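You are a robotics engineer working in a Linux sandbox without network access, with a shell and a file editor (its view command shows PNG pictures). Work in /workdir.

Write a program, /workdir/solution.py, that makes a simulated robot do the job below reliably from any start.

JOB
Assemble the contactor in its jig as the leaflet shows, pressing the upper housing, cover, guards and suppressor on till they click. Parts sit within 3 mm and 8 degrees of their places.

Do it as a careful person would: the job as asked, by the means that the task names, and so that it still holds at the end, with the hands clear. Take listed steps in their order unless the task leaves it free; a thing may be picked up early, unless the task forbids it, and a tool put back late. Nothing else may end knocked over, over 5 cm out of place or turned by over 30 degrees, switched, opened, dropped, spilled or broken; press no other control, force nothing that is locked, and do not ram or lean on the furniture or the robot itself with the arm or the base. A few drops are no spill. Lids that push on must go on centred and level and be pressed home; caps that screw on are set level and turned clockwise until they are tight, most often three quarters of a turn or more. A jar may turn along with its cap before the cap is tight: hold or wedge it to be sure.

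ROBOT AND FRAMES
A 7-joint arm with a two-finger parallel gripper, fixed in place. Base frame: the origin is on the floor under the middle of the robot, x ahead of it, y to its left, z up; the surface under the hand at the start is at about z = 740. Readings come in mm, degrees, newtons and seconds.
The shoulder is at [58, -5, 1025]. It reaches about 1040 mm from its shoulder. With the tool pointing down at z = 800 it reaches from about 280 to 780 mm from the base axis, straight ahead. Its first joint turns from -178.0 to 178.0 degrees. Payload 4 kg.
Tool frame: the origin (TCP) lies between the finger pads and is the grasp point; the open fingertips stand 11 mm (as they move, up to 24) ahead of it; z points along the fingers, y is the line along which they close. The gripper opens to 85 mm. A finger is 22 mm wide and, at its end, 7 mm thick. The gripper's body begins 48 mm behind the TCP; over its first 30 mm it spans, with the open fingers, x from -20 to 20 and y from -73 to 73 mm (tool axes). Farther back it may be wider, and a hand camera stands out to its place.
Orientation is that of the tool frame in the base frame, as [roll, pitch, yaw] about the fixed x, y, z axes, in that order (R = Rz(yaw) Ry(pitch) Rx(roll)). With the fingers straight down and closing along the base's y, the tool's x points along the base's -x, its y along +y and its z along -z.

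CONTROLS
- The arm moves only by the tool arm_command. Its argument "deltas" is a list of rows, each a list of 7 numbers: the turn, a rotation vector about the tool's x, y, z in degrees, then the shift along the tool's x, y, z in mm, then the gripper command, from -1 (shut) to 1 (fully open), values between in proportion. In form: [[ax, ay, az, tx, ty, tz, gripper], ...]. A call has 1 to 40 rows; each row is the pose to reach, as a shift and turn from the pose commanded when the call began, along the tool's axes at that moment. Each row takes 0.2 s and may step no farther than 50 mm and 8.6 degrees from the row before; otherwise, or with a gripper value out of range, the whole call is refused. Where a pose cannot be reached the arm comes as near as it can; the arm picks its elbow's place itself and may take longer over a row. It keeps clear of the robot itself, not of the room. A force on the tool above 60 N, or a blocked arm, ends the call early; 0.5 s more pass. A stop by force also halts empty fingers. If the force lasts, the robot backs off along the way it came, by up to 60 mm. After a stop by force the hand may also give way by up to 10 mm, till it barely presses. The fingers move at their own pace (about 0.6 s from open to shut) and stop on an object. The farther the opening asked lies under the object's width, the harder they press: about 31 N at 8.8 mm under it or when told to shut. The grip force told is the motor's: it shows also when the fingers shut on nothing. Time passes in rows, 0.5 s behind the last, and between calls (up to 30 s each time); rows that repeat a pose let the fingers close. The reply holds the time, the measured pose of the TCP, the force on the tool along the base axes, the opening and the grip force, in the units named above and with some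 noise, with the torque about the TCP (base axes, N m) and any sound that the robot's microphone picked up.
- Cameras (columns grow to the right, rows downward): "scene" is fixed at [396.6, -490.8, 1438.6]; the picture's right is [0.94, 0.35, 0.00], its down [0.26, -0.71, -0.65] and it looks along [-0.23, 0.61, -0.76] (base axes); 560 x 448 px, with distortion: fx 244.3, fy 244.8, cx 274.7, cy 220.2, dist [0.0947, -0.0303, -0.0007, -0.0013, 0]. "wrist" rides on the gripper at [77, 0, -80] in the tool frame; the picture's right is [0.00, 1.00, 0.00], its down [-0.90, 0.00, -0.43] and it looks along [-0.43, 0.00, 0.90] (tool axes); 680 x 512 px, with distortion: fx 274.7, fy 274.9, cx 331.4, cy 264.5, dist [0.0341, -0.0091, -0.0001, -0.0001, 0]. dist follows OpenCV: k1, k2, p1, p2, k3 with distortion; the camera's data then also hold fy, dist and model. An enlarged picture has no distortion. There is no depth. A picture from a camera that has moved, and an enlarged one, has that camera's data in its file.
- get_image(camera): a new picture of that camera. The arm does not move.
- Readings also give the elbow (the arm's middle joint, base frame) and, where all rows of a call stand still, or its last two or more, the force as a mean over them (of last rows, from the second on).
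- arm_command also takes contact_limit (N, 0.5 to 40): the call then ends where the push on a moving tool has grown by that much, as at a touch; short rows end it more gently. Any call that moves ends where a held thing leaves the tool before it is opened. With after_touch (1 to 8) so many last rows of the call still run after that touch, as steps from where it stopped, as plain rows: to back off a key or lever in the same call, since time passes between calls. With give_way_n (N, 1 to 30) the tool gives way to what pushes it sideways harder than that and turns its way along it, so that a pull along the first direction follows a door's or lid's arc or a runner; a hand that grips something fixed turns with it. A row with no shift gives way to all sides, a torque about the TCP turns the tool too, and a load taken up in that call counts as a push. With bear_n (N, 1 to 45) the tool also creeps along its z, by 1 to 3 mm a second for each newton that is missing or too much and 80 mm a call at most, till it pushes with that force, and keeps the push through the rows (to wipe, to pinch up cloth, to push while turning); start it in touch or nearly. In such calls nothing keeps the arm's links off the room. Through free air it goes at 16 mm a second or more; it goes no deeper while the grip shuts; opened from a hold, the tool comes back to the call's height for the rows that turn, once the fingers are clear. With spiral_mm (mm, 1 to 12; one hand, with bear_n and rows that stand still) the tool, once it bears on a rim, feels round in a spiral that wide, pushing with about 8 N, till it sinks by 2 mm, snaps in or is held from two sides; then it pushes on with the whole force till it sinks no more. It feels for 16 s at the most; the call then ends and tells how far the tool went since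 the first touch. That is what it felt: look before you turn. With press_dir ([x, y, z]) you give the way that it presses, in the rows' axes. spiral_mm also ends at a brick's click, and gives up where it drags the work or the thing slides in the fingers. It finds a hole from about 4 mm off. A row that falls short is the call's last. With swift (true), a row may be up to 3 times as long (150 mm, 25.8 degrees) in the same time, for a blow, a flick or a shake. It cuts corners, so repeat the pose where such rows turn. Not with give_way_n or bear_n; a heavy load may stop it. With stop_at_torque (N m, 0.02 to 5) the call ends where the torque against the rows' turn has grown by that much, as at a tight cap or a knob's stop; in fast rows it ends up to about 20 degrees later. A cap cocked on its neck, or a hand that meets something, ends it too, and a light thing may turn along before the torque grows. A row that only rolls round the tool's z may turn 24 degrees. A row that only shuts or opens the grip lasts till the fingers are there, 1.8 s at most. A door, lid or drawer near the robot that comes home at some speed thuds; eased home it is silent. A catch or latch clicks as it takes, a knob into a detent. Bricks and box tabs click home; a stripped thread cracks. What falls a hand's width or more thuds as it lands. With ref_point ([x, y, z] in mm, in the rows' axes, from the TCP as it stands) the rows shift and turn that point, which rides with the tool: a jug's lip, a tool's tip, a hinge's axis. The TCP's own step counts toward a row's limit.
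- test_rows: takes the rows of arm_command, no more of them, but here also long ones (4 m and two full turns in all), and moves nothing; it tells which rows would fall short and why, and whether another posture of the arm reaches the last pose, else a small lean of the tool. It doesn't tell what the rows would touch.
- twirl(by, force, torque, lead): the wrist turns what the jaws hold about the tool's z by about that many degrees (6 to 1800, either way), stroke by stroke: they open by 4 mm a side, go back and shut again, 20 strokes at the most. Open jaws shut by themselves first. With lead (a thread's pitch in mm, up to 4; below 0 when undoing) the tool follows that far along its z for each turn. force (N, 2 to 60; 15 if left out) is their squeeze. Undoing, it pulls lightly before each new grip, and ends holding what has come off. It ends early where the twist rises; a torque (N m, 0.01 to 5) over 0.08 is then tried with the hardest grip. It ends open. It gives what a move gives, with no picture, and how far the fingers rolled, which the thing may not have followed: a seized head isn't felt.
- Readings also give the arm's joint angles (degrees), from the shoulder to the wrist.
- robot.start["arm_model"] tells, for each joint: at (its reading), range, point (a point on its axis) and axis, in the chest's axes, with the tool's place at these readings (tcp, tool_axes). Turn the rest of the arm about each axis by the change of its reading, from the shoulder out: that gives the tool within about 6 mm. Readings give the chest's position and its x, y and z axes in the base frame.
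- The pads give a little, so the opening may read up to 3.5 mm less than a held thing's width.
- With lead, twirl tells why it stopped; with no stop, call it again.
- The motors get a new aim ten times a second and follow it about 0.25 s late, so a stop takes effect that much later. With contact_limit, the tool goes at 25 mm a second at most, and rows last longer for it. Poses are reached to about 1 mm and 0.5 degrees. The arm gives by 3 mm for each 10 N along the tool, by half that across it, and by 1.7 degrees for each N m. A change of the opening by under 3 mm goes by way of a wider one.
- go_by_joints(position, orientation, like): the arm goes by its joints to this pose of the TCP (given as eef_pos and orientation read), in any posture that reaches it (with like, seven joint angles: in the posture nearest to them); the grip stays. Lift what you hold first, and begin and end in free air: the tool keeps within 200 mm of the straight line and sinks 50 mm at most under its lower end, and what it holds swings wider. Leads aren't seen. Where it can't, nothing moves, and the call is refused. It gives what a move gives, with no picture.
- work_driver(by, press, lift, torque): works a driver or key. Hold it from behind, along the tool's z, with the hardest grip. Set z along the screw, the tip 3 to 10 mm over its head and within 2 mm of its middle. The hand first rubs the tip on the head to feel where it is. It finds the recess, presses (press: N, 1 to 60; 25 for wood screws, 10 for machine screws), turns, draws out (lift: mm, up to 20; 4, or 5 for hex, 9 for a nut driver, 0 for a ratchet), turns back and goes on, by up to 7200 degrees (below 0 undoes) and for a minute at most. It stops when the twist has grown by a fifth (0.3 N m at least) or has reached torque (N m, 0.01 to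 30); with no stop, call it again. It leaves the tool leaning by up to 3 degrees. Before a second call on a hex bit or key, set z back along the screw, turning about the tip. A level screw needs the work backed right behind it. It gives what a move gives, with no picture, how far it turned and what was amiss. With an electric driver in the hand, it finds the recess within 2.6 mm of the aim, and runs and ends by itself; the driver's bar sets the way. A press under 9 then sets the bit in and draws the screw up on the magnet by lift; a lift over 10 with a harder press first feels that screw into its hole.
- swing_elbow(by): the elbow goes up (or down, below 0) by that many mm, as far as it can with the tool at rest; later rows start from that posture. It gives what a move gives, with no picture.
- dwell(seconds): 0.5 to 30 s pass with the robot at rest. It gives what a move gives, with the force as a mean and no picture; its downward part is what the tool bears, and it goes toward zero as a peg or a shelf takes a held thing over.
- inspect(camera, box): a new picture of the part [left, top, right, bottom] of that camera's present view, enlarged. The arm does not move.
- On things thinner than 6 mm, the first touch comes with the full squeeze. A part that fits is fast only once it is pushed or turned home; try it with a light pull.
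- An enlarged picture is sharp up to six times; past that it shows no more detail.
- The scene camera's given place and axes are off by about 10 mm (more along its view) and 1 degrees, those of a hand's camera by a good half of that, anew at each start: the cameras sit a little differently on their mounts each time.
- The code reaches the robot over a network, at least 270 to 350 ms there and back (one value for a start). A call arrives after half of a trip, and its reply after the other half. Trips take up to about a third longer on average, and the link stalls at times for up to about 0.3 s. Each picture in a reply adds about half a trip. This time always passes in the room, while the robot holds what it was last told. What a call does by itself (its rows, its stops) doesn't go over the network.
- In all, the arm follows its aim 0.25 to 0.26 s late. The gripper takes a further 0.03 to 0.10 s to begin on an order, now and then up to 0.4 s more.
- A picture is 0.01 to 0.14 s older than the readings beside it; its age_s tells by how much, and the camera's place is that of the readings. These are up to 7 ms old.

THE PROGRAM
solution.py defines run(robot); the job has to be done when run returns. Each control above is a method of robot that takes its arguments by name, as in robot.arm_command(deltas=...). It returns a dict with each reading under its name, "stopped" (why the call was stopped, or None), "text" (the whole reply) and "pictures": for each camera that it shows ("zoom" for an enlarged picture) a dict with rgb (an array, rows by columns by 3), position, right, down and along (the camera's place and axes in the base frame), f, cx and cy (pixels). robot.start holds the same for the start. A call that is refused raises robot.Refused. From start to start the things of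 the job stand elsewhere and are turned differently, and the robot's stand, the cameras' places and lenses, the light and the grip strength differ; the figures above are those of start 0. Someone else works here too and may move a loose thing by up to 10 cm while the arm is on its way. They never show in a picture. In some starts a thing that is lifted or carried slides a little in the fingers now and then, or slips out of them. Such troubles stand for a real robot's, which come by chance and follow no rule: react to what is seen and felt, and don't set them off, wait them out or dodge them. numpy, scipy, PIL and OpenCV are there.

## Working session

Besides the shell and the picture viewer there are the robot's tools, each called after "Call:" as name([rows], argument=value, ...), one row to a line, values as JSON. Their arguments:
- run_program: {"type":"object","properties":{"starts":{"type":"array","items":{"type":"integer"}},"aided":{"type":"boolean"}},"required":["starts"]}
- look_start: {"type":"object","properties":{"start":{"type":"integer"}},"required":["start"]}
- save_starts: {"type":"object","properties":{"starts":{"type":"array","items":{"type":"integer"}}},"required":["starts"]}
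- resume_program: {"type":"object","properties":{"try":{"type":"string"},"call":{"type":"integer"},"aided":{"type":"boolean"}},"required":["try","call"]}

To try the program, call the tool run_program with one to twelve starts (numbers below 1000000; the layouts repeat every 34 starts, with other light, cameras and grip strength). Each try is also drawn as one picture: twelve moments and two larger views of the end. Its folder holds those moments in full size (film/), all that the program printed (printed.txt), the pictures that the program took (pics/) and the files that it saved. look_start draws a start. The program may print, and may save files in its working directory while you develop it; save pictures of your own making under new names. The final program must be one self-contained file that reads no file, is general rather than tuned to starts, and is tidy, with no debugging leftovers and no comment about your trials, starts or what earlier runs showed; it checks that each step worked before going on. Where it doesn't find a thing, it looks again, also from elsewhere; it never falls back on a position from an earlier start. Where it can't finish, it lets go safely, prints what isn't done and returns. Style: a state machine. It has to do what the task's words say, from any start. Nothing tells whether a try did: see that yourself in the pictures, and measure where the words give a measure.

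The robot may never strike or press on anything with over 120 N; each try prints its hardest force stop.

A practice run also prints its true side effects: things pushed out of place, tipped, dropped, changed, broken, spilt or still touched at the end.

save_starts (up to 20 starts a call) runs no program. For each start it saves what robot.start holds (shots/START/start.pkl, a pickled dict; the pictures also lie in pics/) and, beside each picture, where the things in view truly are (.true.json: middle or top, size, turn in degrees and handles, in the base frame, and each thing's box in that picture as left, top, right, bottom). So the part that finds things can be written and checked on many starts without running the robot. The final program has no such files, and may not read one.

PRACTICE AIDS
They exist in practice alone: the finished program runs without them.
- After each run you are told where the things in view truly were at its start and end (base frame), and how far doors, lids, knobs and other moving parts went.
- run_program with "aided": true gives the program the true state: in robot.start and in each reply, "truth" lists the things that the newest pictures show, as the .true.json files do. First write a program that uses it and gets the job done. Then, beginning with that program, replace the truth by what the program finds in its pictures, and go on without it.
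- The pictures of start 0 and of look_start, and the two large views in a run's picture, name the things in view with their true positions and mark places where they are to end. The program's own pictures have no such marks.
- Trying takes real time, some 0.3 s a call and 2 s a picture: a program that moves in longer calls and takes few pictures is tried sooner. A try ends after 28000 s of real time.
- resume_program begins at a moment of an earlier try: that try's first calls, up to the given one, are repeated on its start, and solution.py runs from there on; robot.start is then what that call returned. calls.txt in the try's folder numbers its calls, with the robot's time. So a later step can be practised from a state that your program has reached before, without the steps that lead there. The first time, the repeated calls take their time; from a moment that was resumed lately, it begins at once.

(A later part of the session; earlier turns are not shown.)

View /workdir/start0/pics/000_scene.png

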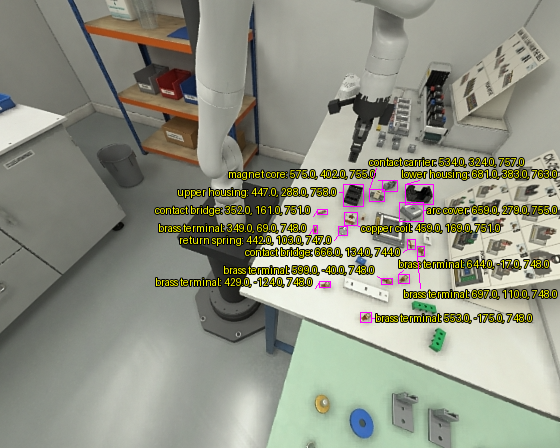

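View /workdir/start0/pics/000_wrist.png

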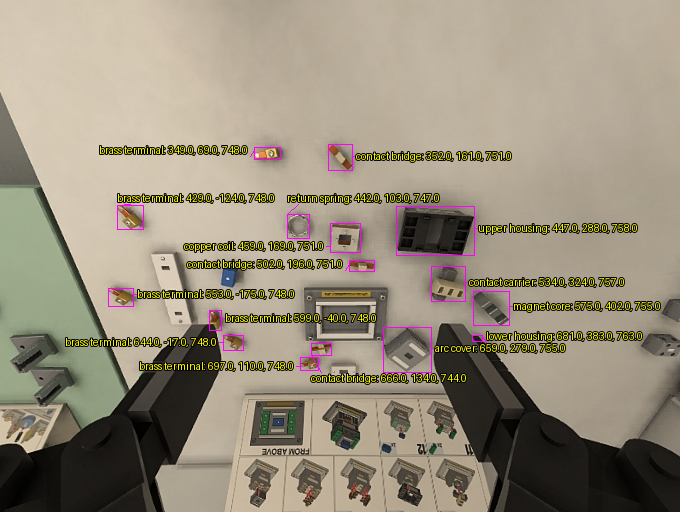

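View /workdir/pics/leaf.png

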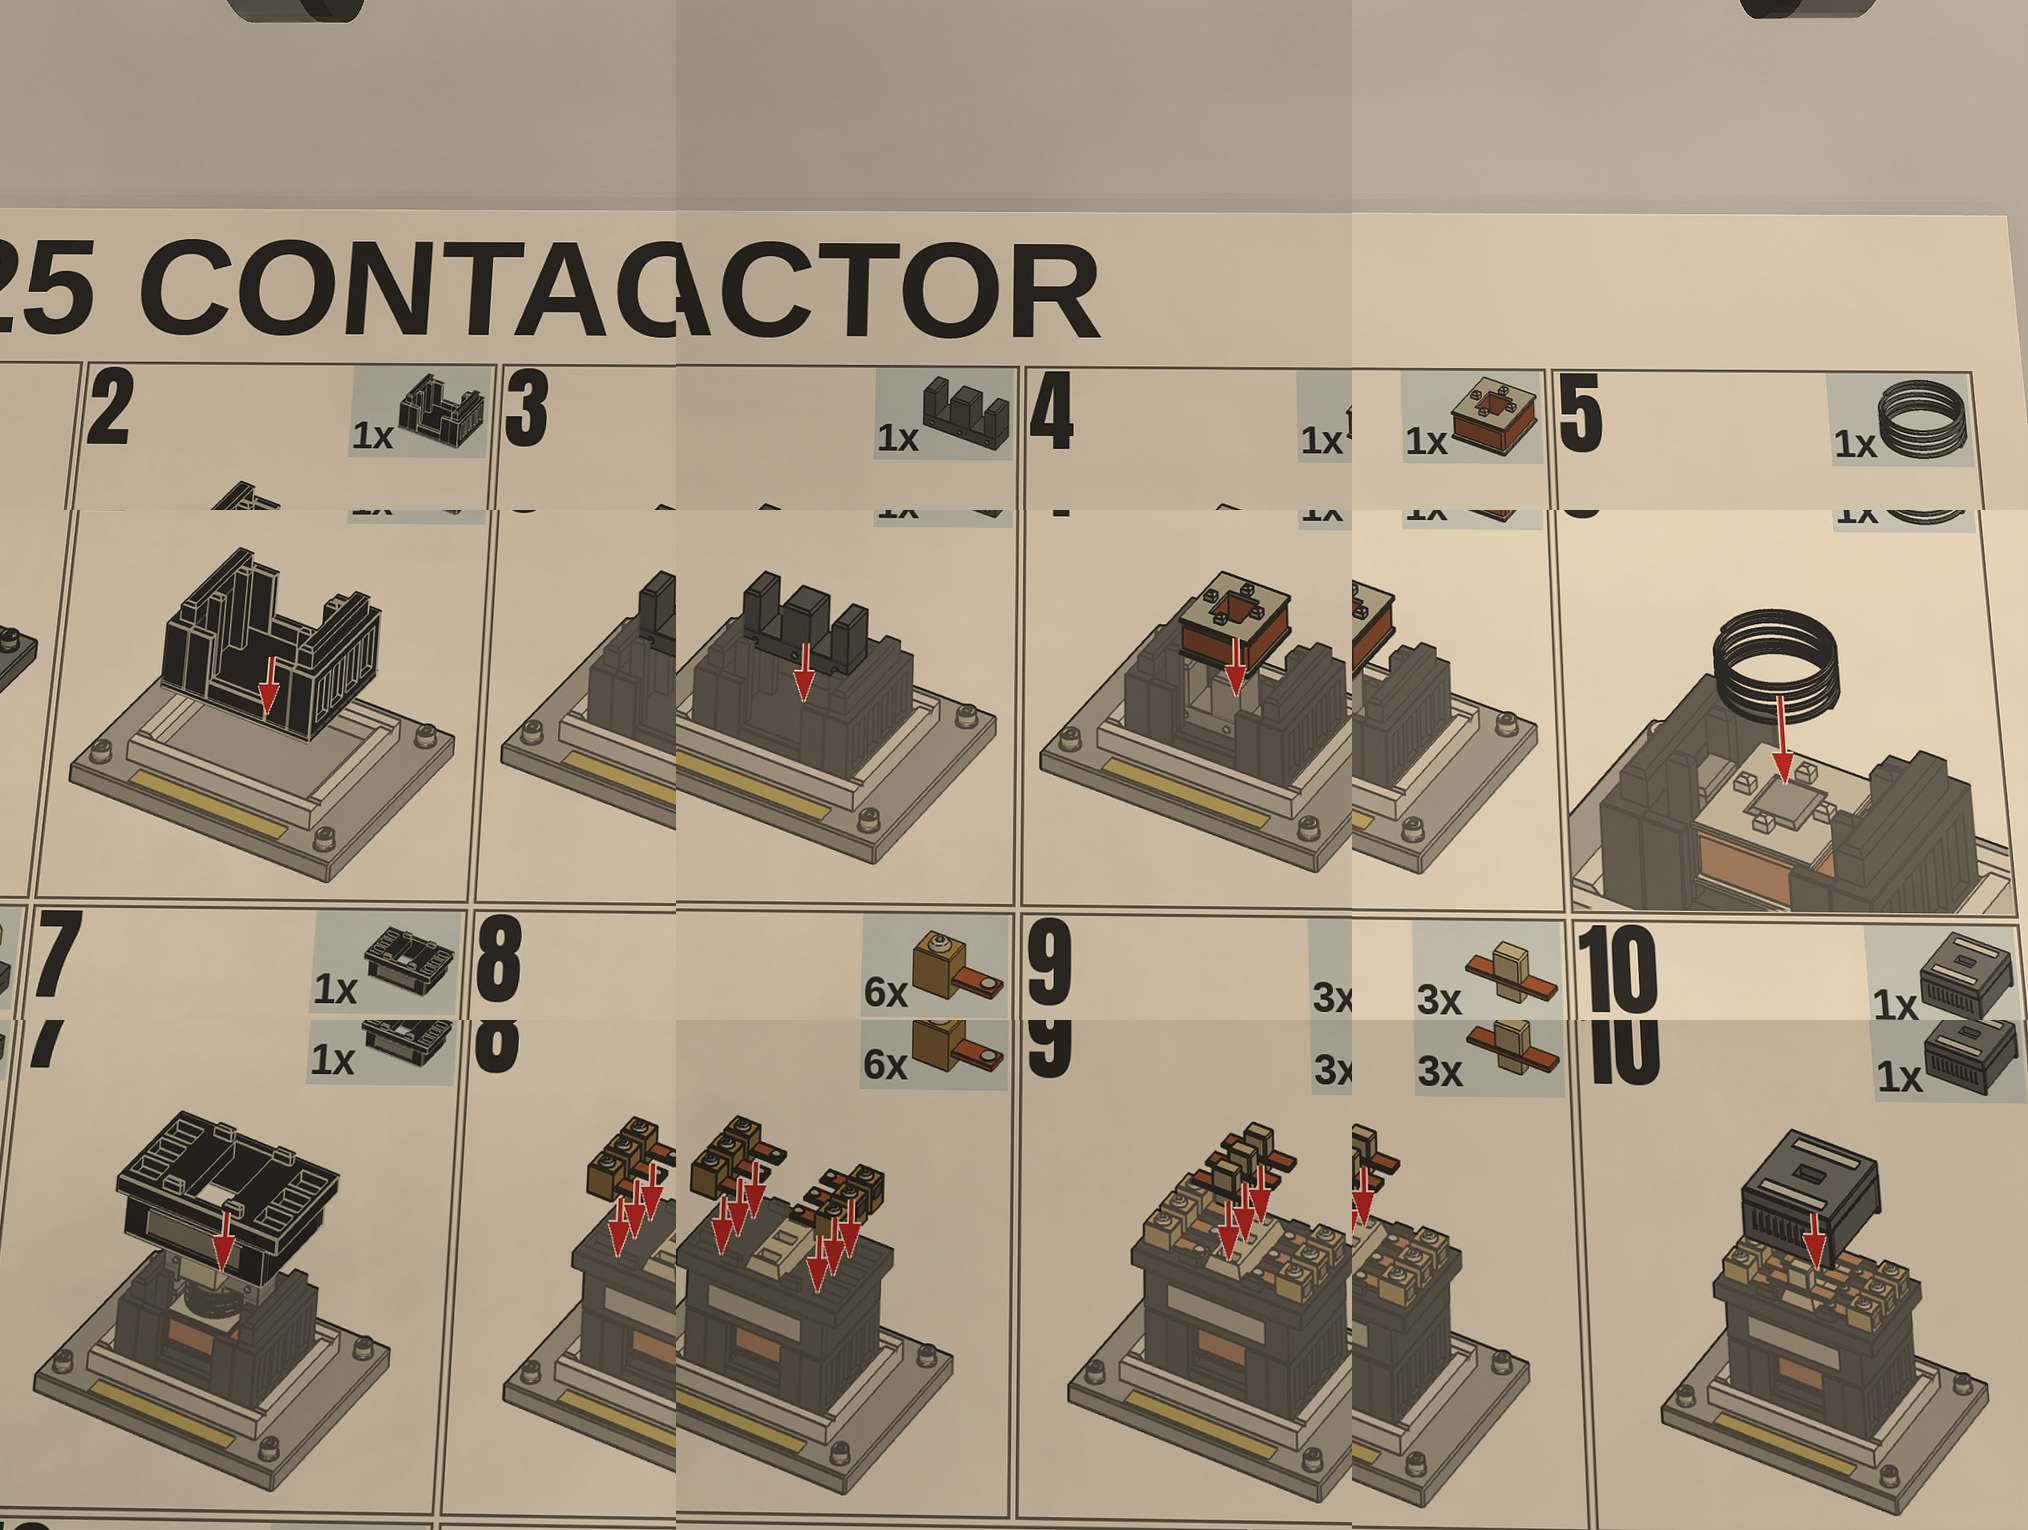

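```bash
cd /workdir && cat dev/t3.py dev/t4.py && ls runs/009_start0 runs/009_start0/pics runs/004_start0/pics runs/005_start0/pics runs/003_start0/pics | head -120; cat shots/0/pics/000_wrist.true.json | head -c 1500
```

```text
from lib import *
V=pickle.load(open('/workdir/runs/009_start0/views.pkl','rb')); V[8]['name']='core'
CAL=np.array([0.304,0.641,0.165,0.008,0.662,7.407])
MOUNT=MOUNT0@pose(CAL[3:],*CAL[:3])
P=dict(jig=(JIG,[594.5,173.3,740,-90]),lower=(LOWER,[681,383,740,-169]),core=(CORE,[575,402,740,48]),coil=(COIL,[459,169,740,175]),spring=(SPRING,[442,103,740,30]),carrier=(CARRIER,[534,324,740,-13]),terminal=(TERMINAL,[599,-40,740,5]),bridge=(BRIDGE,[502,196,740,82]),upper=(UPPER,[447,288,740,86]),cover=(COVER,[659,279,740,-132]),guard=(GUARD,[729,-161,740,-18]),supp=(SUPPRESSOR,[519,-2,740,-16]))
cast=cast_of(V[19]['rgb']); print(cast)
if __name__=='__main__':
  ims=[];labs=[]
  for i in [int(a) for a in sys.argv[1].split(',')]:
    v=V[i]; sh,p=P[v['name']]; T0=pose(p[:3],rz=p[3])
    w=View(v,toolT(v)@MOUNT,cast); t=time.time()
    T=fit([w],sh,T0); t=time.time()-t
    print(i,v['name'],T[:3,3]-T0[:3,3],turn_between(T0,T),np.array(agreement(w,sh,T)),len(sh.edge),len(sh.spot),len(sh.skin),'%.2fs'%t)
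    ims.append(cv2.resize(draw(w,[(sh,T)],crop=0,up=1.3),(500,500),interpolation=cv2.INTER_AREA)); labs.append(str(i))
  cv2.imwrite('/workdir/pics/m.png',mont(ims,4,labels=labs))
from t3 import *
ims=[];labs=[]
for i in [int(a) for a in sys.argv[1].split(',')]:
    v=V[i]; sh,p=P[v['name']]; T0=pose(p[:3],rz=p[3])
    w=View(v,toolT(v)@MOUNT,cast)
    im=np.ascontiguousarray((255*(w.rgb[...,::-1]/255.)**0.6).astype(np.uint8))
    c=apply(T0,sh.middle); u,vv=w.project(c); h=sh.radius*1.05*w.scale(c)
    im=cv2.getRectSubPix(im,(int(2*h),int(2*h)),(float(u),float(vv)))
    ims.append(cv2.resize(im,(400,400),interpolation=cv2.INTER_CUBIC)); labs.append(str(i))
cv2.imwrite('/workdir/pics/m.png',mont(ims,5,labels=labs))
runs/003_start0/pics:
000_scene.json
000_scene.png
000_wrist.json
000_wrist.png
003_wrist.json
003_wrist.png
004_zoom.json
004_zoom.png
005_zoom.json
005_zoom.png
007_zoom.json
007_zoom.png
008_zoom.json
008_zoom.png
009_zoom.json
009_zoom.png

runs/004_start0/pics:
000_scene.json
000_scene.png
000_wrist.json
000_wrist.png
003_wrist.json
003_wrist.png
004_zoom.json
004_zoom.png
006_zoom.json
006_zoom.png
007_zoom.json
007_zoom.png
008_zoom.json
008_zoom.png
009_zoom.json
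009_zoom.png
010_zoom.json
010_zoom.png
011_zoom.json
011_zoom.png
012_zoom.json
012_zoom.png
013_zoom.json
013_zoom.png

runs/005_start0/pics:
000_scene.json
000_scene.png
000_wrist.json
000_wrist.png
003_zoom.json
003_zoom.png
004_zoom.json
004_zoom.png
007_wrist.json
007_wrist.png
008_zoom.json
008_zoom.png
009_zoom.json
009_zoom.png
010_zoom.json
010_zoom.png
011_zoom.json
011_zoom.png
012_zoom.json
012_zoom.png

runs/009_start0:
calls.txt
film
film.png
pics
printed.txt
solution.py
views.pkl

runs/009_start0/pics:
000_scene.json
000_scene.png
000_wrist.json
000_wrist.png
004_zoom.json
004_zoom.png
007_zoom.json
007_zoom.png
009_zoom.json
009_zoom.png
012_zoom.json
012_zoom.png
014_zoom.json
014_zoom.png
016_zoom.json
016_zoom.png
019_zoom.json
019_zoom.png
022_zoom.json
022_zoom.png
024_zoom.json
024_zoom.png
027_zoom.json
027_zoom.png
030_zoom.json
030_zoom.png
032_zoom.json
032_zoom.png
035_zoom.json
035_zoom.png
038_zoom.json
038_zoom.png
041_zoom.json
041_zoom.png
043_zoom.json
043_zoom.png
046_zoom.json
046_zoom.png
048_zoom.json
048_zoom.png
051_zoom.json
051_zoom.png
054_zoom.json
054_zoom.png
{"time_s": 0.0, "things": [{"name": "lower housing", "centre": [681.0, 383.0, 763.0], "size": [76.0, 54.0, 46.0], "yaw": -169.0, "tilt": 0, "foot_top_z": [740.0, 786.0], "box": [472, 335, 482, 341]}, {"name": "magnet core", "centre": [575.0, 402.0, 755.0], "size": [52.0, 16.0, 30.0], "yaw": 48.0, "tilt": 0, "foot_top_z": [740.0, 770.0], "box": [473, 291, 509, 325]}, {"name": "copper coil", "centre": [459.0, 169.0, 751.0], "size": [34.0, 38.0, 23.0], "yaw": 175.0, "tilt": 0, "foot_top_z": [740.0, 763.0], "box": [330, 223, 360, 252]}, {"name": "return spring", "centre": [442.0, 103.0, 747.0], "size": [32.0, 32.0, 14.0], "yaw": 30.0, "tilt": 0, "foot_top_z": [740.0, 754.0],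 "box": [287, 214, 309, 238]}, {"name": "contact carrier", "centre": [534.0, 324.0, 757.0], "size": [52.0, 42.0, 33.0], "yaw": -13.0, "tilt": 0, "foot_top_z": [740.0, 773.0], "box": [431, 266, 465, 301]}, {"name": "brass terminal", "centre": [349.0, 69.0, 748.0], "size": [30.0, 11.0, 17.0], "yaw": 99.0, "tilt": 0, "foot_top_z": [740.0, 757.0], "box": [254, 147, 280, 159]}, {"name": "brass terminal", "centre": [429.0, -124.0, 748.0], "size": [30.0, 11.0, 17.0], "yaw": 33.0, "tilt": 0, "foot_top_z": [740.0, 757.0], "box": [117, 205, 143, 229]}, {"name": "brass terminal", "centre": [599.0, -40.0, 748.0], "size": [30.0, 11.0, 17.0], "yaw": 5.0, "tilt": 0, "foot_top_z": [740.0, 757.0], "box": [209, 310, 221, 330]}, {"name": "brass terminal", "centre": [644.0, -17.0, 748.0], "size": [30.0, 11.0, 17.0], "yaw": 52.0, 
```

```bash
cd /workdir/dev && python -c "
from t3 import *
print([(i,v['name']) for i,v in enumerate(V)])"; python t4.py 3,4,5,6,7,8,9,10,11,12,13,14,15,16,17,18,19,20,21,22 2>&1 | tail -3
```

```text
[1.06 1.   0.9 ]
[(0, 'jig'), (1, 'jig'), (2, 'jig'), (3, 'jig'), (4, 'jig'), (5, 'jig'), (6, 'lower'), (7, 'lower'), (8, 'core'), (9, 'core'), (10, 'core'), (11, 'core'), (12, 'core'), (13, 'coil'), (14, 'coil'), (15, 'coil'), (16, 'coil'), (17, 'coil'), (18, 'coil'), (19, 'spring'), (20, 'spring'), (21, 'spring'), (22, 'spring'), (23, 'spring'), (24, 'spring'), (25, 'carrier'), (26, 'carrier'), (27, 'carrier'), (28, 'carrier'), (29, 'carrier'), (30, 'carrier'), (31, 'terminal'), (32, 'terminal'), (33, 'terminal'), (34, 'terminal'), (35, 'terminal'), (36, 'terminal'), (37, 'bridge'), (38, 'bridge'), (39, 'bridge'), (40, 'bridge'), (41, 'bridge'), (42, 'bridge'), (43, 'bridge2'), (44, 'bridge2'), (45, 'bridge2'), (46, 'bridge2'), (47, 'bridge2'), (48, 'bridge2'), (49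, 'upper'), (50, 'upper'), (51, 'upper'), (52, 'upper'), (53, 'upper'), (54, 'upper'), (55, 'cover'), (56, 'cover'), (57, 'cover'), (58, 'cover'), (59, 'guard'), (60, 'guard'), (61, 'guard'), (62, 'guard'), (63, 'supp'), (64, 'supp'), (65, 'supp'), (66, 'supp'), (67, 'supp'), (68, 'supp')]
[1.06 1.   0.9 ]
```

View /workdir/pics/m.png

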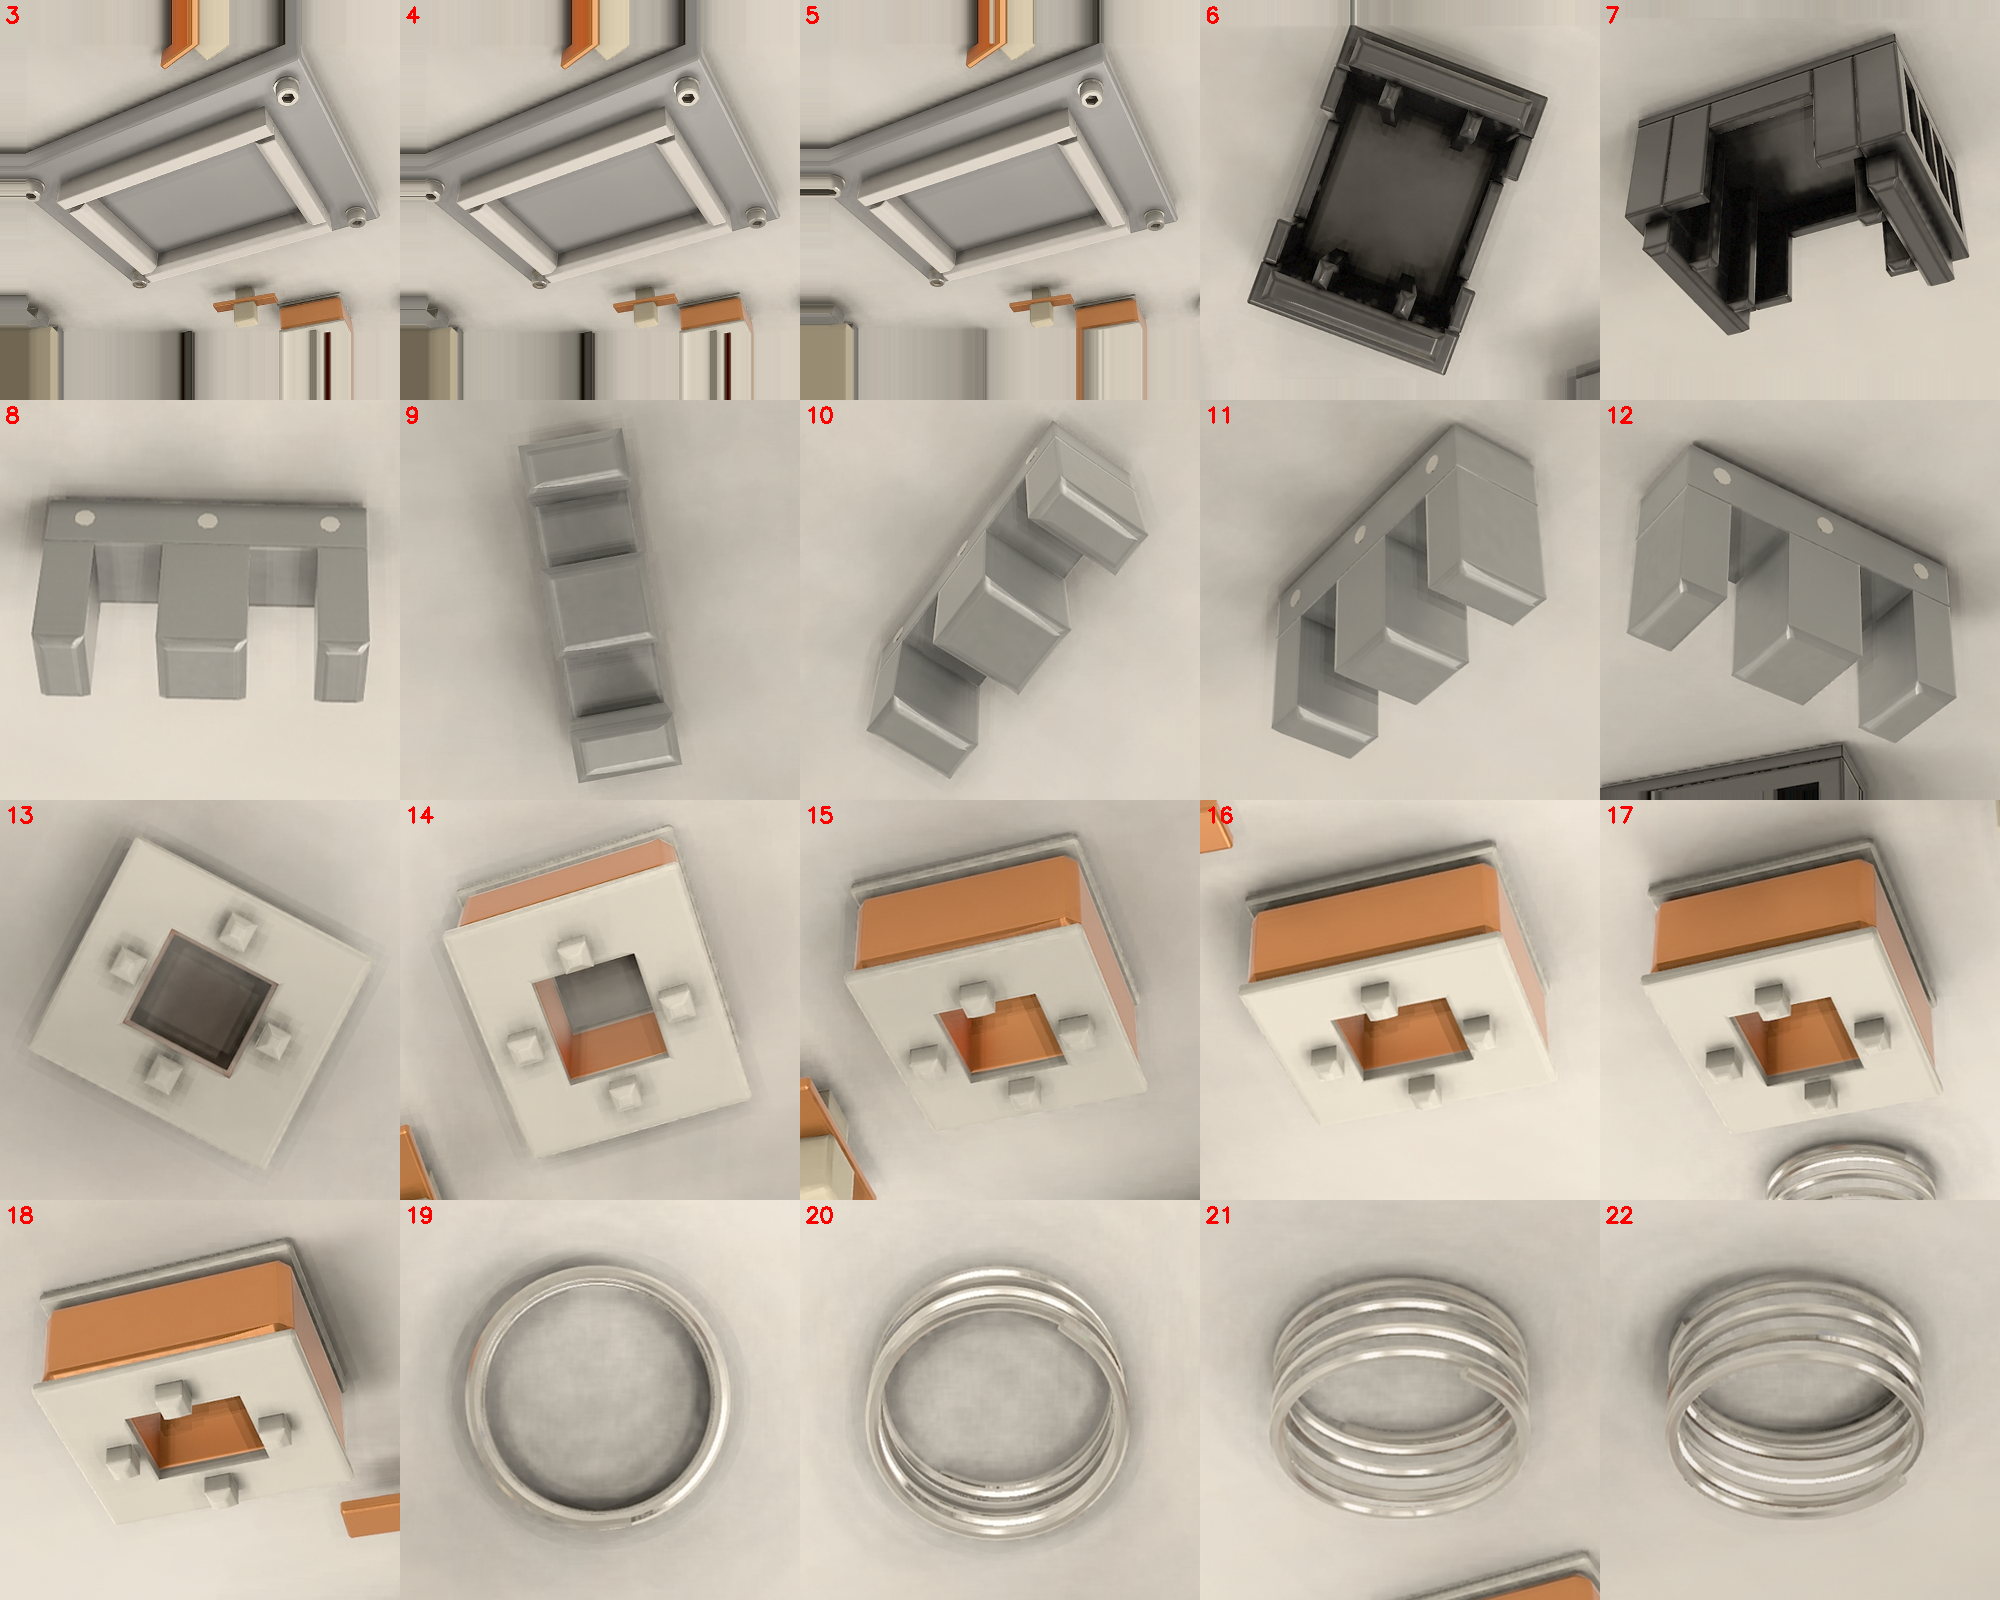

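```bash
cd /workdir && cat runs/014_start0/printed.txt | cut -c1-260; echo; head -c 3500 runs/013_start0/printed.txt
```

```text
give [0.4, 0, 0] [-0.4  0.   0. ] [0. 0. 0.] [0.2, -0.7, -0.1] 800.6 1.2s None
give [0.4, 0, 0] [ 0.7 -0.2  0.2] [0. 0. 0.] [-0.4, 1.4, -0.4] 800.4 1.1s None
give [-0.4, 0, 0] [0.4 0.  0. ] [0. 0. 0.] [-0.9, 1.1, -0.2] 800.4 1.1s None
give [-0.4, 0, 0] [-0.9  0.4 -0.2] [0. 0. 0.] [-0.4, 0.6, 0.5] 800.6 1.1s None
give [0, 0.4, 0] [ 0.1 -0.4 -0. ] [0. 0. 0.] [0.2, -0.1, 0.1] 800.6 1.0s None
give [0, 0.4, 0] [ 0.6  0.6 -0.1] [0. 0. 0.] [-0.6, 0.2, 0.8] 800.7 1.1s None
give [0, -0.4, 0] [-0.1  0.4  0.1] [0. 0. 0.] [-0.2, -0.2, -0.1] 800.6 1.1s None
give [0, -0.4, 0] [-0.4 -0.6 -0. ] [0. 0. 0.] [0.4, -0.3, 0.2] 800.6 1.1s None
give [2, 1, 0] [ 0.9   0.31 -0.2 ] [0. 0. 0.] [1.0, 0.3, 0.4] 800.8 1.1s None
give [-2, -1, 0] [-0.6   0.19  0.4 ] [0. 0. 0.] [-0.3, 0.2, -0.4] 800.4 1.1s None
give [0, 0, -10] [-0.02 -0.28  0.1 ] [0. 0. 0.] [-0.2, -0.6, -0.5] 810.3 1.1s None
give [0, 0, 10] [ 0.12  0.08 -0.  ] [0. 0. 0.] [-0.8, 0.1, -0.9] 800.3 1.1s None
give [0, 0, -30] [-0.15 -0.65 -0.7 ] [-0.   0.1  0. ] [0.3, 0.6, 1.3] 831.0 1.1s None
give [0, 0, 30] [0.1  0.55 0.4 ] [ 0.  -0.2 -0. ] [-0.4, -0.3, -0.4] 800.6 1.1s None
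giverot [0, 0, 0.2] [ 0.  -0.1 -0.1] [-0.   0.1 -0.2] [-0.4, -0.3, 0.2] 800.5 1.1s None
giverot [0, 0, 0.2] [ 0.1  0.1 -0.3] [ 0.  -0.   0.2] [-0.5, -0.6, 0.1] 800.6 1.1s None
giverot [0, 0, 0.2] [-0.2  -0.09  0.9 ] [-0.3  0.   0. ] [0.4, -0.5, -0.4] 799.5 1.1s None
giverot [0, 0, 0.2] [-0.2   0.01 -0.3 ] [0.2 0.1 0. ] [0.8, 0.0, 0.9] 799.6 1.1s None
zero [0, 0, 0] [ 0.1 -0.   0. ] [ 0.   0.1 -0. ] [-0.7, 0.7, 0.0] 799.6 1.1s None
zero [0, 0, 0] [0. 0. 0.] [-0.  -0.1  0. ] [0.4, 0.0, -0.4] 799.6 1.1s None
give+c [0, 0, 5] [ 0.27 -0.    0.  ] [0. 0. 0.] [-0.4, 0.2, 0.1] 794.6 1.5s None
give+c [0, 0, 5] [-0.03 -0.09 -0.3 ] [0. 0. 0.] [0.0, 0.6, 0.5] 789.9 1.5s None
give+c [0, 0, 5] [ 0.08  0.3  -0.  ] [0. 0. 0.] [-0.2, 1.1, -1.0] 784.9 1.5s None
give+c [0, 0, 30] [-0.12 -0.26 -9.2 ] [0. 0. 0.] [1.2, -0.3, 0.1] 764.1 3.5s stopped in row 13: the force on the tool changed by as much as was asked; the commanded pose now lies on the row's line, as far along as the tool got
clock: 41.9
eef_pos: [519.1, 58.7, 764.1]
orientation: [-179.9, -0.3, -2.1]
wrist_force: [1.2, -0.3, 0.1]
wrist_torque: [0.03, 0.02, -0.01]
gripper_width: 0.0
grip_force: 24.8
joint angles: [9.5, 42.6, 3.7, 103.4, -4.6, 33.8, -5.1]
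elbow: [343.1, 43.2, 1333.8]
joints allow a turn about the tool's z of: [220.0, -240.0]
chest position: [0.1, 0.1, 1024.8]
chest axes: [[1.0, 0.0, 0.0], [0.0, 1.0, 0.0], [0.0, 0.0, 1.0]]
stopped in row 13: the force on the tool changed by as much as was asked; the commanded pose now lies on the row's line, as far along as the tool got
still [0, 0, 0] [ 0.1 -0.   0. ] [0. 0. 0.] [-0.4, -0.8, 0.5] 764.1 1.7s None
up [0, 0, -5] [-0.47  0.01 -0.1 ] [ 0.   0.1 -0. ] [0.7, 0.5, 0.8] 769.2 1.0s None
c [0, 0, 10] [ 0.56 -0.21 -4.8 ] [-0.  -0.1  0. ] [0.1, -0.4, 0.7] 764.0 2.4s stopped in row 6: the force on the tool changed by as much as was asked; the commanded pose now lies on the row's line, as far along as the tool got
clock: 47.0
eef_pos: [519.3, 58.9, 764.0]
orientation: [-179.9, -0.3, -2.1]
wrist_force: [0.1, -0.4, 0.7]
wrist_torque: [0.01, -0.04, -0.01]
gripper_width: 0.0
grip_force: 24.8
joint angles: [9.5, 42.6, 3.7, 103.4, -4.6, 33.8, -5.1]
elbow: [343.2, 42.9, 1333.4]
joints allow a turn about the tool's z of: [220.0, -240.0]
chest position: [0.1, 0.1, 1024.8]
chest axes: [[1.0, 0.0, 0.0], [0.0, 1.0, 0.0], [0.0, 0.0, 1.0]]
stopped in row 6: the force on the tool changed by as much as was asked; the commanded pose now lies on the row's line, as far along as the tool got
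still [0, 0, 0] [0.1 0.1 0. ] [0. 0. 0.] [-0.5, 0.0, 0.3] 764.0 1.7s None
up [0, 0, -5] [-0.58 -0.09  0.2 ] [ 0.   0.1 -0. ] [0.8, 0.5, 0.4] 768.8 1.1s None
bear [0, 0, 0] [ 0.66 -0.12  4.7 ] [-0.  -0.1  0. ] [-1.7, -1.0, 4.9] 764.1 3.1s None
clock: 52.9
eef_pos: [519.5, 59.0, 764.1]
orientation: [-179.9, -0.3, -2.1]
wrist_force: [-1.7, -1.0, 4.9]
mean force: [-1.04, -0.1, 3.97]
wrist_torque: [-0.03, 0.08, 0.01]
gripper_width: 0.0
grip_force: 25.2
joint angles: [9.5, 42.7, 3.6, 103.3, -4.6, 33.9, -5.1]
elbow: [341.0, 42.8, 1334.1]
joints allow a turn about the tool's z of: [220.0, -240.0]
chest position: [-0.0, 0.1, 1024.8]
chest axes: [[1.0, 0.0, 0.0001], [0.0, 1.0, 0.0], [-0.0001, 0.0, 1.0]]
bear [0, 0, 0] [ 0.1 -0.   0.1] [ 0.  -0.1  0. ] [-5.0, 0.0, 20.8] 764.0 3.1s None
bear [0, 0, 0] [-0.1  0.  -0.1] [-0.   0.1 -0. ] [-0.1, -0.1, 3.2] 764.1 3.1s None
bear [1, 0, 0] [-0.6  -0.11  0.  ] [ 0.  -0.1  0. ] [-1.9, 0.2, 3.0] 764.1 1.7s None
bear [-1, 0, 0] [ 0.9  0.  -0. ] [-0.   0.1 -0. ] [-1.2, 0.2, 2.8] 764.1 1.7s None
up [0, 0, -5] [-0.68  0.12  2.  ] [0. 0. 0.] [-0.7, 0.6, 0.2] 767.1 1.1s None
spiral [0, 0, 0] [-0.18  0.91  3.1 ] [-0.11  0.4   1.5 ] [2.7, -4.0, 9.4] 764.0 17.8s None
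clock: 81.4
eef_pos: [518.9, 58.1, 764.0]
orientation: [180.0, -0.7, -3.6]
wrist_force: [2.7, -4.0, 9.4]
mean force: [-0.48, -0.51, 7.82]
wrist_torque: [-0.08, -0.01, 0.03]
gripper_width: 0.0
grip_force: 25.5
joint angles: [9.8, 42.5, 4.0, 103.8, -4.7, 33.2, -6.5]
elbow: [340.9, 42.2, 1334.0]
joints allow a turn about the tool's z of: [220.0, -240.0]
the tool went since the first touch: [-0.7, -0.9, 0.1]
chest position: [-0.0, -0.0, 1024.8]
chest axes: [[1.0, 0.0, 0.0001], [0.0, 1.0, 0.0001], [-0.0001, -0.0001, 1.0]]
up [0, 0, -30] [-2.51 -3.23  5.17] [ 0.21 -0.5  -1.5 ] [0.1, -0.1, 0.7] 788.8 1.1s None

AB [0. 0. 4.] [0.18 0.08 0.3 ] [0. 0. 0.] [12.8 42.1  4.4 80.8 -3.3 57.  -7.8]
AB [0. 0. 0.] [ 0.7 -0.9  0.6] [0. 0. 0.] [12.9 41.9  4.4 80.5 -3.2 57.6 -7.9]
AB [0. 0. 4.] [ 1.08 -1.82  0.6 ] [0. 0. 0.] [13.  42.3  4.4 80.5 -3.2 57.1 -8. ]
AB [0. 0. 0.] [ 0.9 -1.5  0.8] [0. 0. 0.] [13.  42.   4.4 80.4 -3.2 57.6 -8. ]
AB [0. 0. 4.] [ 1.18 -1.72  0.8 ] [0. 0. 0.] [13.  42.3  4.4 80.5 -3.2 57.1 -8. ]
AB [0. 0. 0.] [ 1.1 -1.7  0.9] [0. 0. 0.] [13.  42.   4.4 80.3 -3.2 57.6 -8. ]
AB [0. 0. 4.] [ 1.48 -0.82  1.2 ] [0. 0. 0.] [12.9 42.4  4.4 80.5 -3.2 57.1 -7.9]
AB [0. 0. 0.] [ 2.2 -1.1  0.2] [0. 0. 0.] [12.9 42.1  4.4 80.1 -3.2 57.8 -7.9]
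zero [0. 0. 0.] [ 2.3 -1.2  0.6] [0. 0. 0.] [12.9 42.1  4.4 80.1 -3.2 57.8 -7.9]
zero [0. 0. 0.] [ 2.4 -1.2  0.5] [0. 0. 0.] [12.9 42.1  4.4 80.1 -3.2 57.8 -7.9]
zero [0. 0. 0.] [ 2.3 -1.2  0.5] [0. 0. 0.] [12.9 42.1  4.4 80.1 -3.2 57.8 -7.9]
x [0.15 0.   0.  ] [ 2.04 -1.01  1.8 ] [0. 0. 0.] [12.9 42.2  4.4 80.1 -3.2 57.7 -7.9]
x [0.3 0.  0. ] [ 1.9 -1.   0.4] [0. 0. 0.] [12.9 42.1  4.4 80.1 -3.2 57.8 -7.9]
x [0.45 0.   0.  ] [ 1.74 -1.11  1.8 ] [0. 0. 0.] [12.9 42.2  4.4 80.1 -3.2 57.7 -7.9]
x [0.6 0.  0. ] [ 1.69 -1.11  1.7 ] [0. 0. 0.] [12.9 42.2  4.4 80.1 -3.2 57.7 -7.9]
x [0.75 0.   0.  ] [ 1.54 -1.11  1.5 ] [0. 0. 0.] [12.9 42.2  4.4 80.1 -3.2 57.7 -7.9]
x [0.9 0.  0. ] [ 1.29 -1.21  1.7 ] [0. 0. 0.] [12.9 42.2  4.4 80.1 -3.2 57.7 -7.9]
x [1.05 0.   0.  ] [ 1.14 -1.21  1.7 ] [0. 0. 0.] [12.9 42.2  4.4 80.1 -3.2 57.7 -7.9]
x [1.2 0.  0. ] [ 1.5  -0.2   0.61] [0. 0. 0.] [12.8 42.1  4.4 80.  -3.2 57.8 -7.8]
x [1.35 0.   0.  ] [ 2.15 -0.7   0.21] [0. 0. 0.] [12.8 42.2  4.4 79.7 -3.2 58.  -7.9]
x [1.5 0.  0. ] [ 1.49 -1.81  1.6 ] [0. 0. 0.] [12.9 42.3  4.4 79.9 -3.2 57.8 -8. ]
x [1.65 0.   0.  ] [ 1.34 -1.71  1.5 ] [0. 0. 0.] [12.9 42.3  4.4 79.9 -3.2 57.8 -7.9]
x [1.8 0.  0. ] [ 1.2 -1.7  0.2] [0. 0. 0.] [12.9 42.2  4.4 79.8 -3.2 57.9 -8. ]
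x [1.95 0.   0.  ] [ 1.95 -2.1   0.41] [0. 0. 0.] [12.9 42.3  4.4 79.6 -3.2 58.1 -8. ]
x [2.1 0.  0. ] [ 1.39 -1.71  1.51] [0. 0. 0.] [12.9 42.3  4.4 79.8 -3.2 57.9 -8. ]
x [2.25 0.   0.  ] [ 1.25 -1.8   1.41] [0. 0. 0.] [12.9 42.3  4.4 79.8 -3.2 57.9 -8. ]
x [2.4 0.  0. ] [ 1.2  -1.8   1.41] [0. 0. 0.] [12.9 42.3  4.4 79.8 -3.2 57.9 -8. ]
x [2.55 0.   0.  ] [ 1.35 -1.2   1.21] [0. 0. 0.] [12.9 42.3  4.4 79.7 -3.2 57.9 -7.9]
x [2.7 0.  0. ] [ 1.3  -1.1   1.31] [0. 0. 0.] [12.8 42.3  4.4 79.7 -3.2 57.9 -7.9]
x [2.85 0.   0.  ] [ 1.15 -1.1   1.21] [0. 0. 0.] [12.8 42.3  4.4 79.7 -3.2 57.9 -7.9]
x [3. 0. 0.] [ 1.   -1.1   1.31] [0. 0. 0.] [12.8 42.3  4.4 79.7 -3.2 57.9 -7.9]
z [3.  0.  0.3] [ 1.   -1.1   1.01] [0. 0. 0.] [12.8 42.3  4.4 79.7 -3.2 57.9 -7.9]
z [3.  0.  0.6] [ 0.79 -1.01  1.61] [0. 0. 0.] [12.8 42.4  4.4 79.8 -3.2 57.8 -7.9]
z [3.  0.  0.9] [ 0.39 -1.81  1.21] [0. 0. 0.] [13.  42.4  4.4 79.8 -3.2 57.8 -8. ]
z [3.  0.  1.2] [ 0.39 -1.71  0.91] [0. 0. 0.] [12.9 42.4  4.4 79.8 -3.2 57.8 -8. ]
z [3.  0.  1.5] [ 0.39 -1.71  0.61] [0. 0. 0.] [12.9 42.4  4.4 79.8 -3.2 57.8 -8. ]
z [3.  0.  1.8] [ 0.29 -2.91  1.3 ] [0. 0. 0.] [13.1 42.4  4.4 79.9 -3.2 57.6 -8.1]
z [3.  0.  2.1] [ 0.29 -2.81  1.  ] [0. 0. 0.] [13.  42.4  4.4 79.9 -3.2 57.6 -8.1]
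z [3.  0.  2.4] [ 0.79 -1.81  1.81] [0. 0. 0.] [12.9 42.5  4.4 79.9 -3.2 57.5 -8. ]
z [3.  0.  2.7] [ 0.79 -1.91  1.31] [0. 0. 0.] [12.9 42.5  4.4 79.9 -3.2 57.5 -8. ]
z [3. 0. 3.] [-0.71 -1.41  1.  ] [0. 0. 0.] [12.9 42.4  4.4 80.2 -3.2 57.4 -8. ]
z [3.  0.  3.3] [ 0.79 -2.11  0.51] [0. 0. 0.] [12.9 42.5  4.4 80.  -3.2 57.5 
```

```bash
cd /workdir/dev && python t4.py 25,27,29,31,33,35,37,39,41,44,49,51,53,55,57,59,61,63,65,67 2>&1 | tail -3; sed -n '/^def run/,$p' ../runs/013_start0/solution.py
```

```text
    v=V[i]; sh,p=P[v['name']]; T0=pose(p[:3],rz=p[3])
                 ~^^^^^^^^^^^
KeyError: 'bridge2'
def run(robot):
    np.set_printoptions(precision=2,suppress=True,linewidth=200)
    a=Arm(robot); a.g=1.0
    a.home([560,0,1000]); a.move([600,100,860],tool(0)); a.take(robot.dwell(seconds=1.0))
    p0=a.p.copy(); R0=a.R.copy(); c=np.zeros(3)
    def go(tag,d,hold=0,rot=(0,0,0),**kw):
        c[:]+=d
        a.take(robot.arm_command(deltas=[[*map(float,rot),*map(float,d),a.g]]*(1+hold),**kw))
        print(tag,c,R0.T@(a.p-p0)-c,Rot.from_matrix(R0.T@a.R).as_rotvec(degrees=True),a.q)
    for i in range(4):
        go('AB',[0,0,4]); go('AB',[0,0,-4])
    for i in range(3): go('zero',[0,0,0])
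    for i in range(20): go('x',[.15,0,0])
    for i in range(12): go('z',[0,0,.3])
    for i in range(12): go('r',[0,0,0],rot=(0,0,.1))
    for i in range(4): go('give',[0,0,2],give_way_n=3)
    for i in range(4): go('bear',[0,0,0],bear_n=3)
```

View /workdir/pics/m.png

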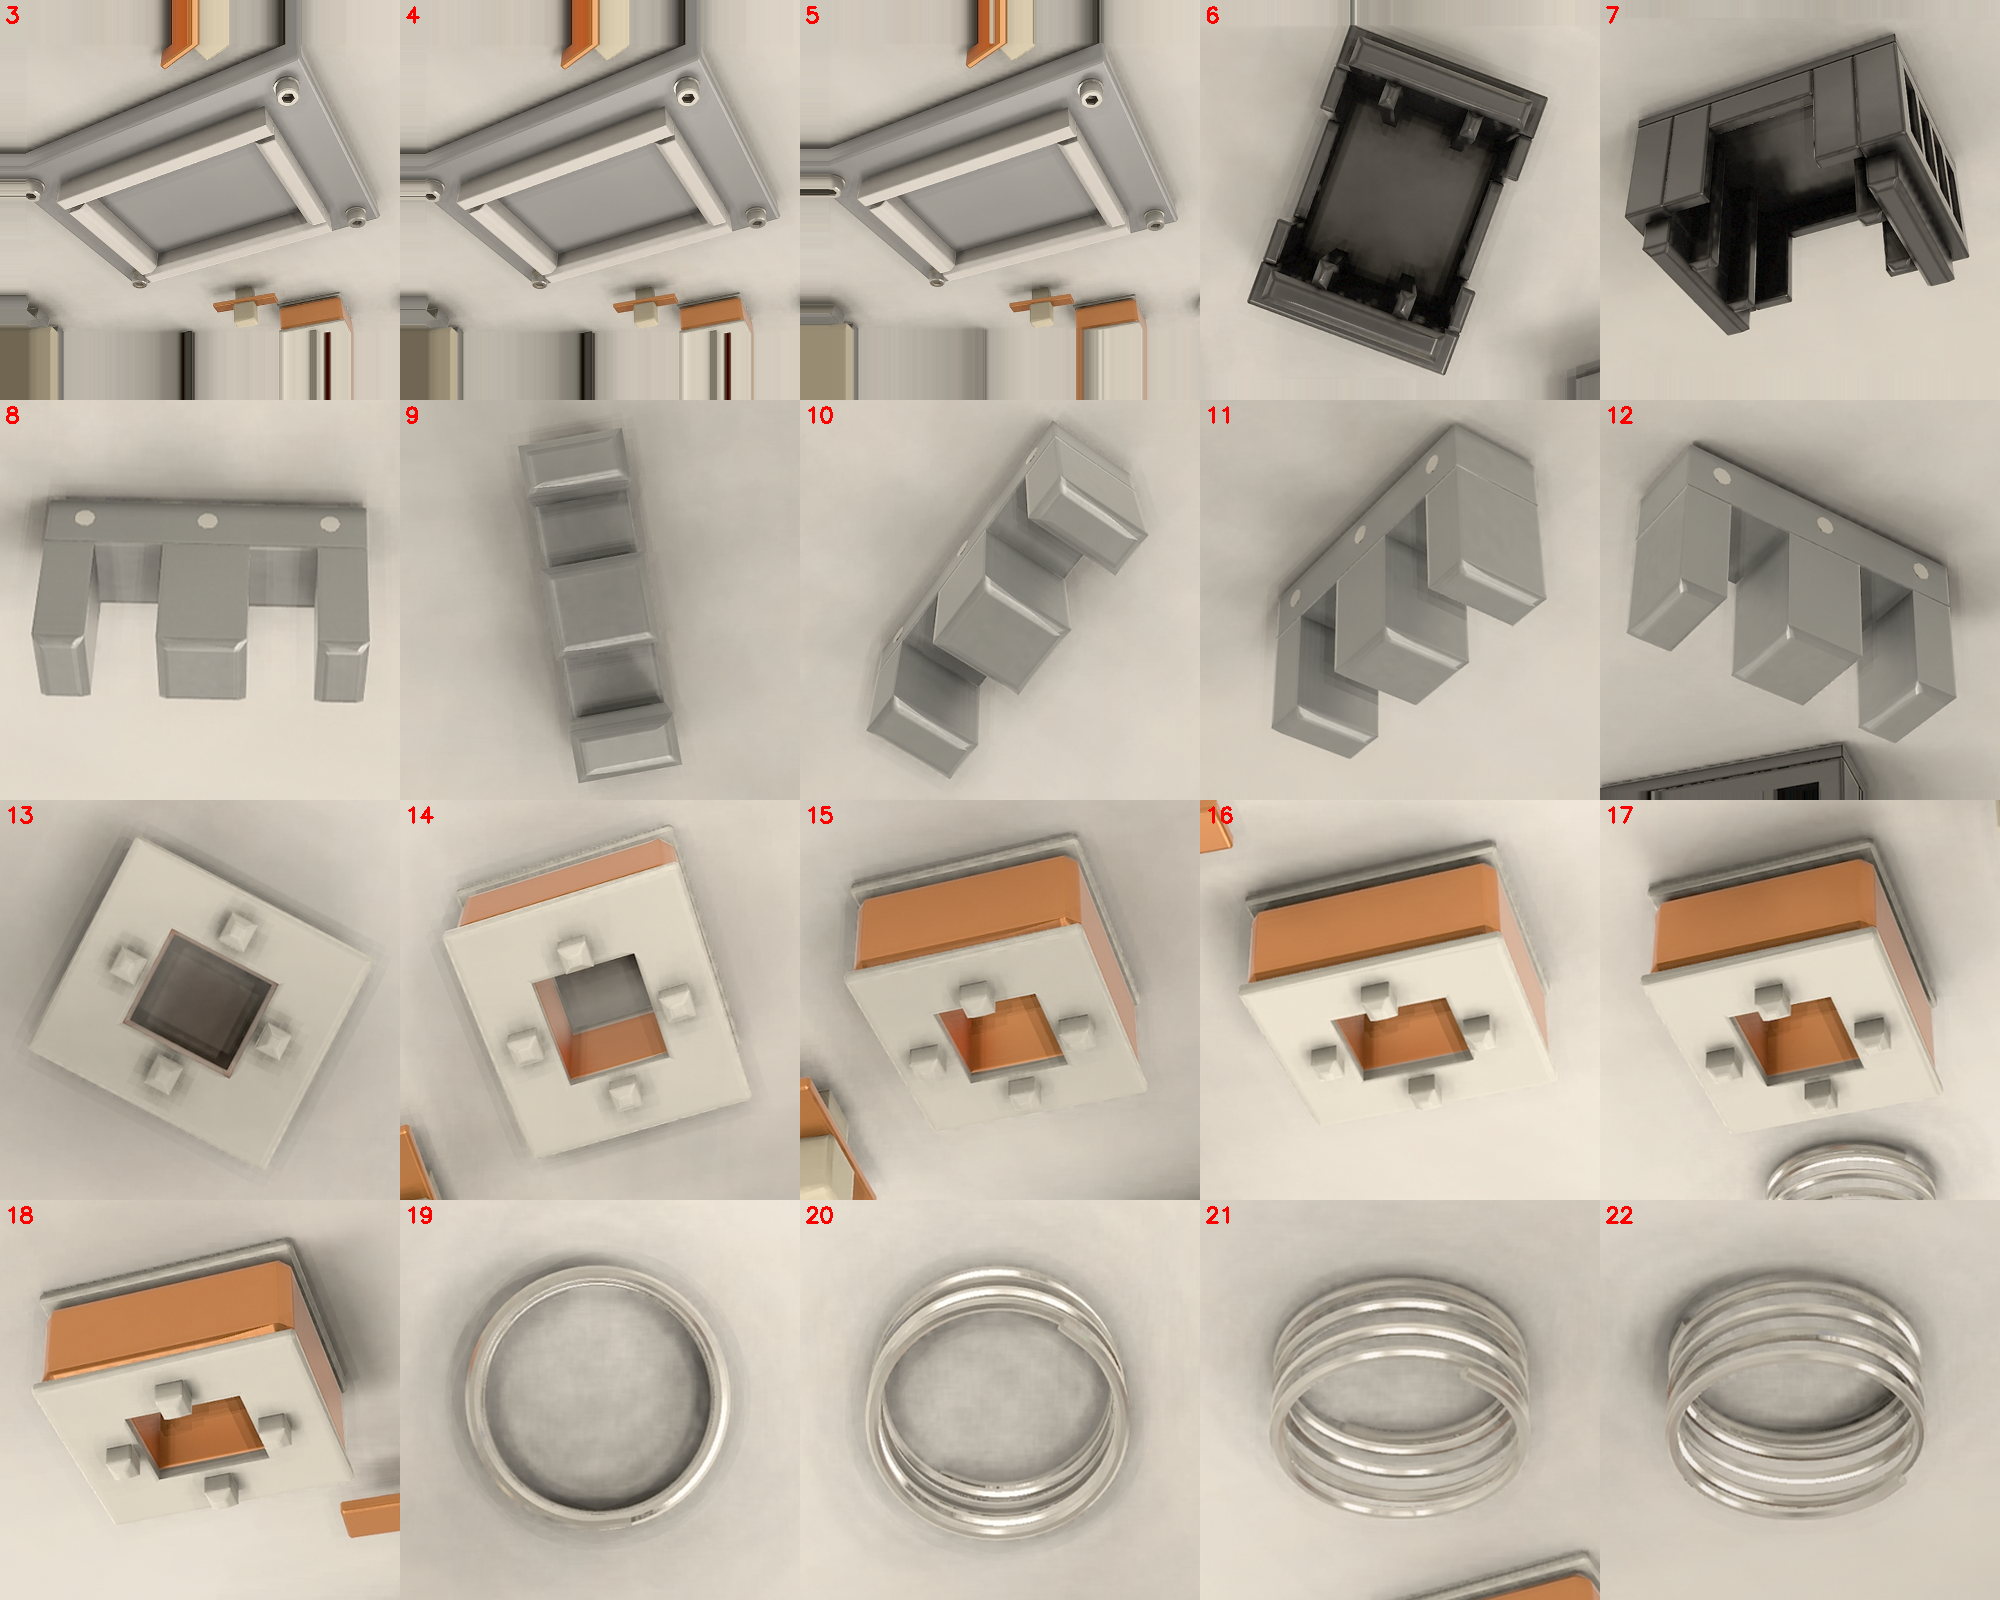

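```bash
cd /workdir/dev && python t4.py 25,27,29,31,33,35,37,39,41,49,51,53,55,57,59,61,63,65 >/dev/null && python -c "
import cv2; im=cv2.imread('/workdir/pics/m.png'); cv2.imwrite('/workdir/pics/m1.png',cv2.resize(im,None,fx=.7,fy=.7,interpolation=cv2.INTER_AREA))"
```

```text
(no output)
```

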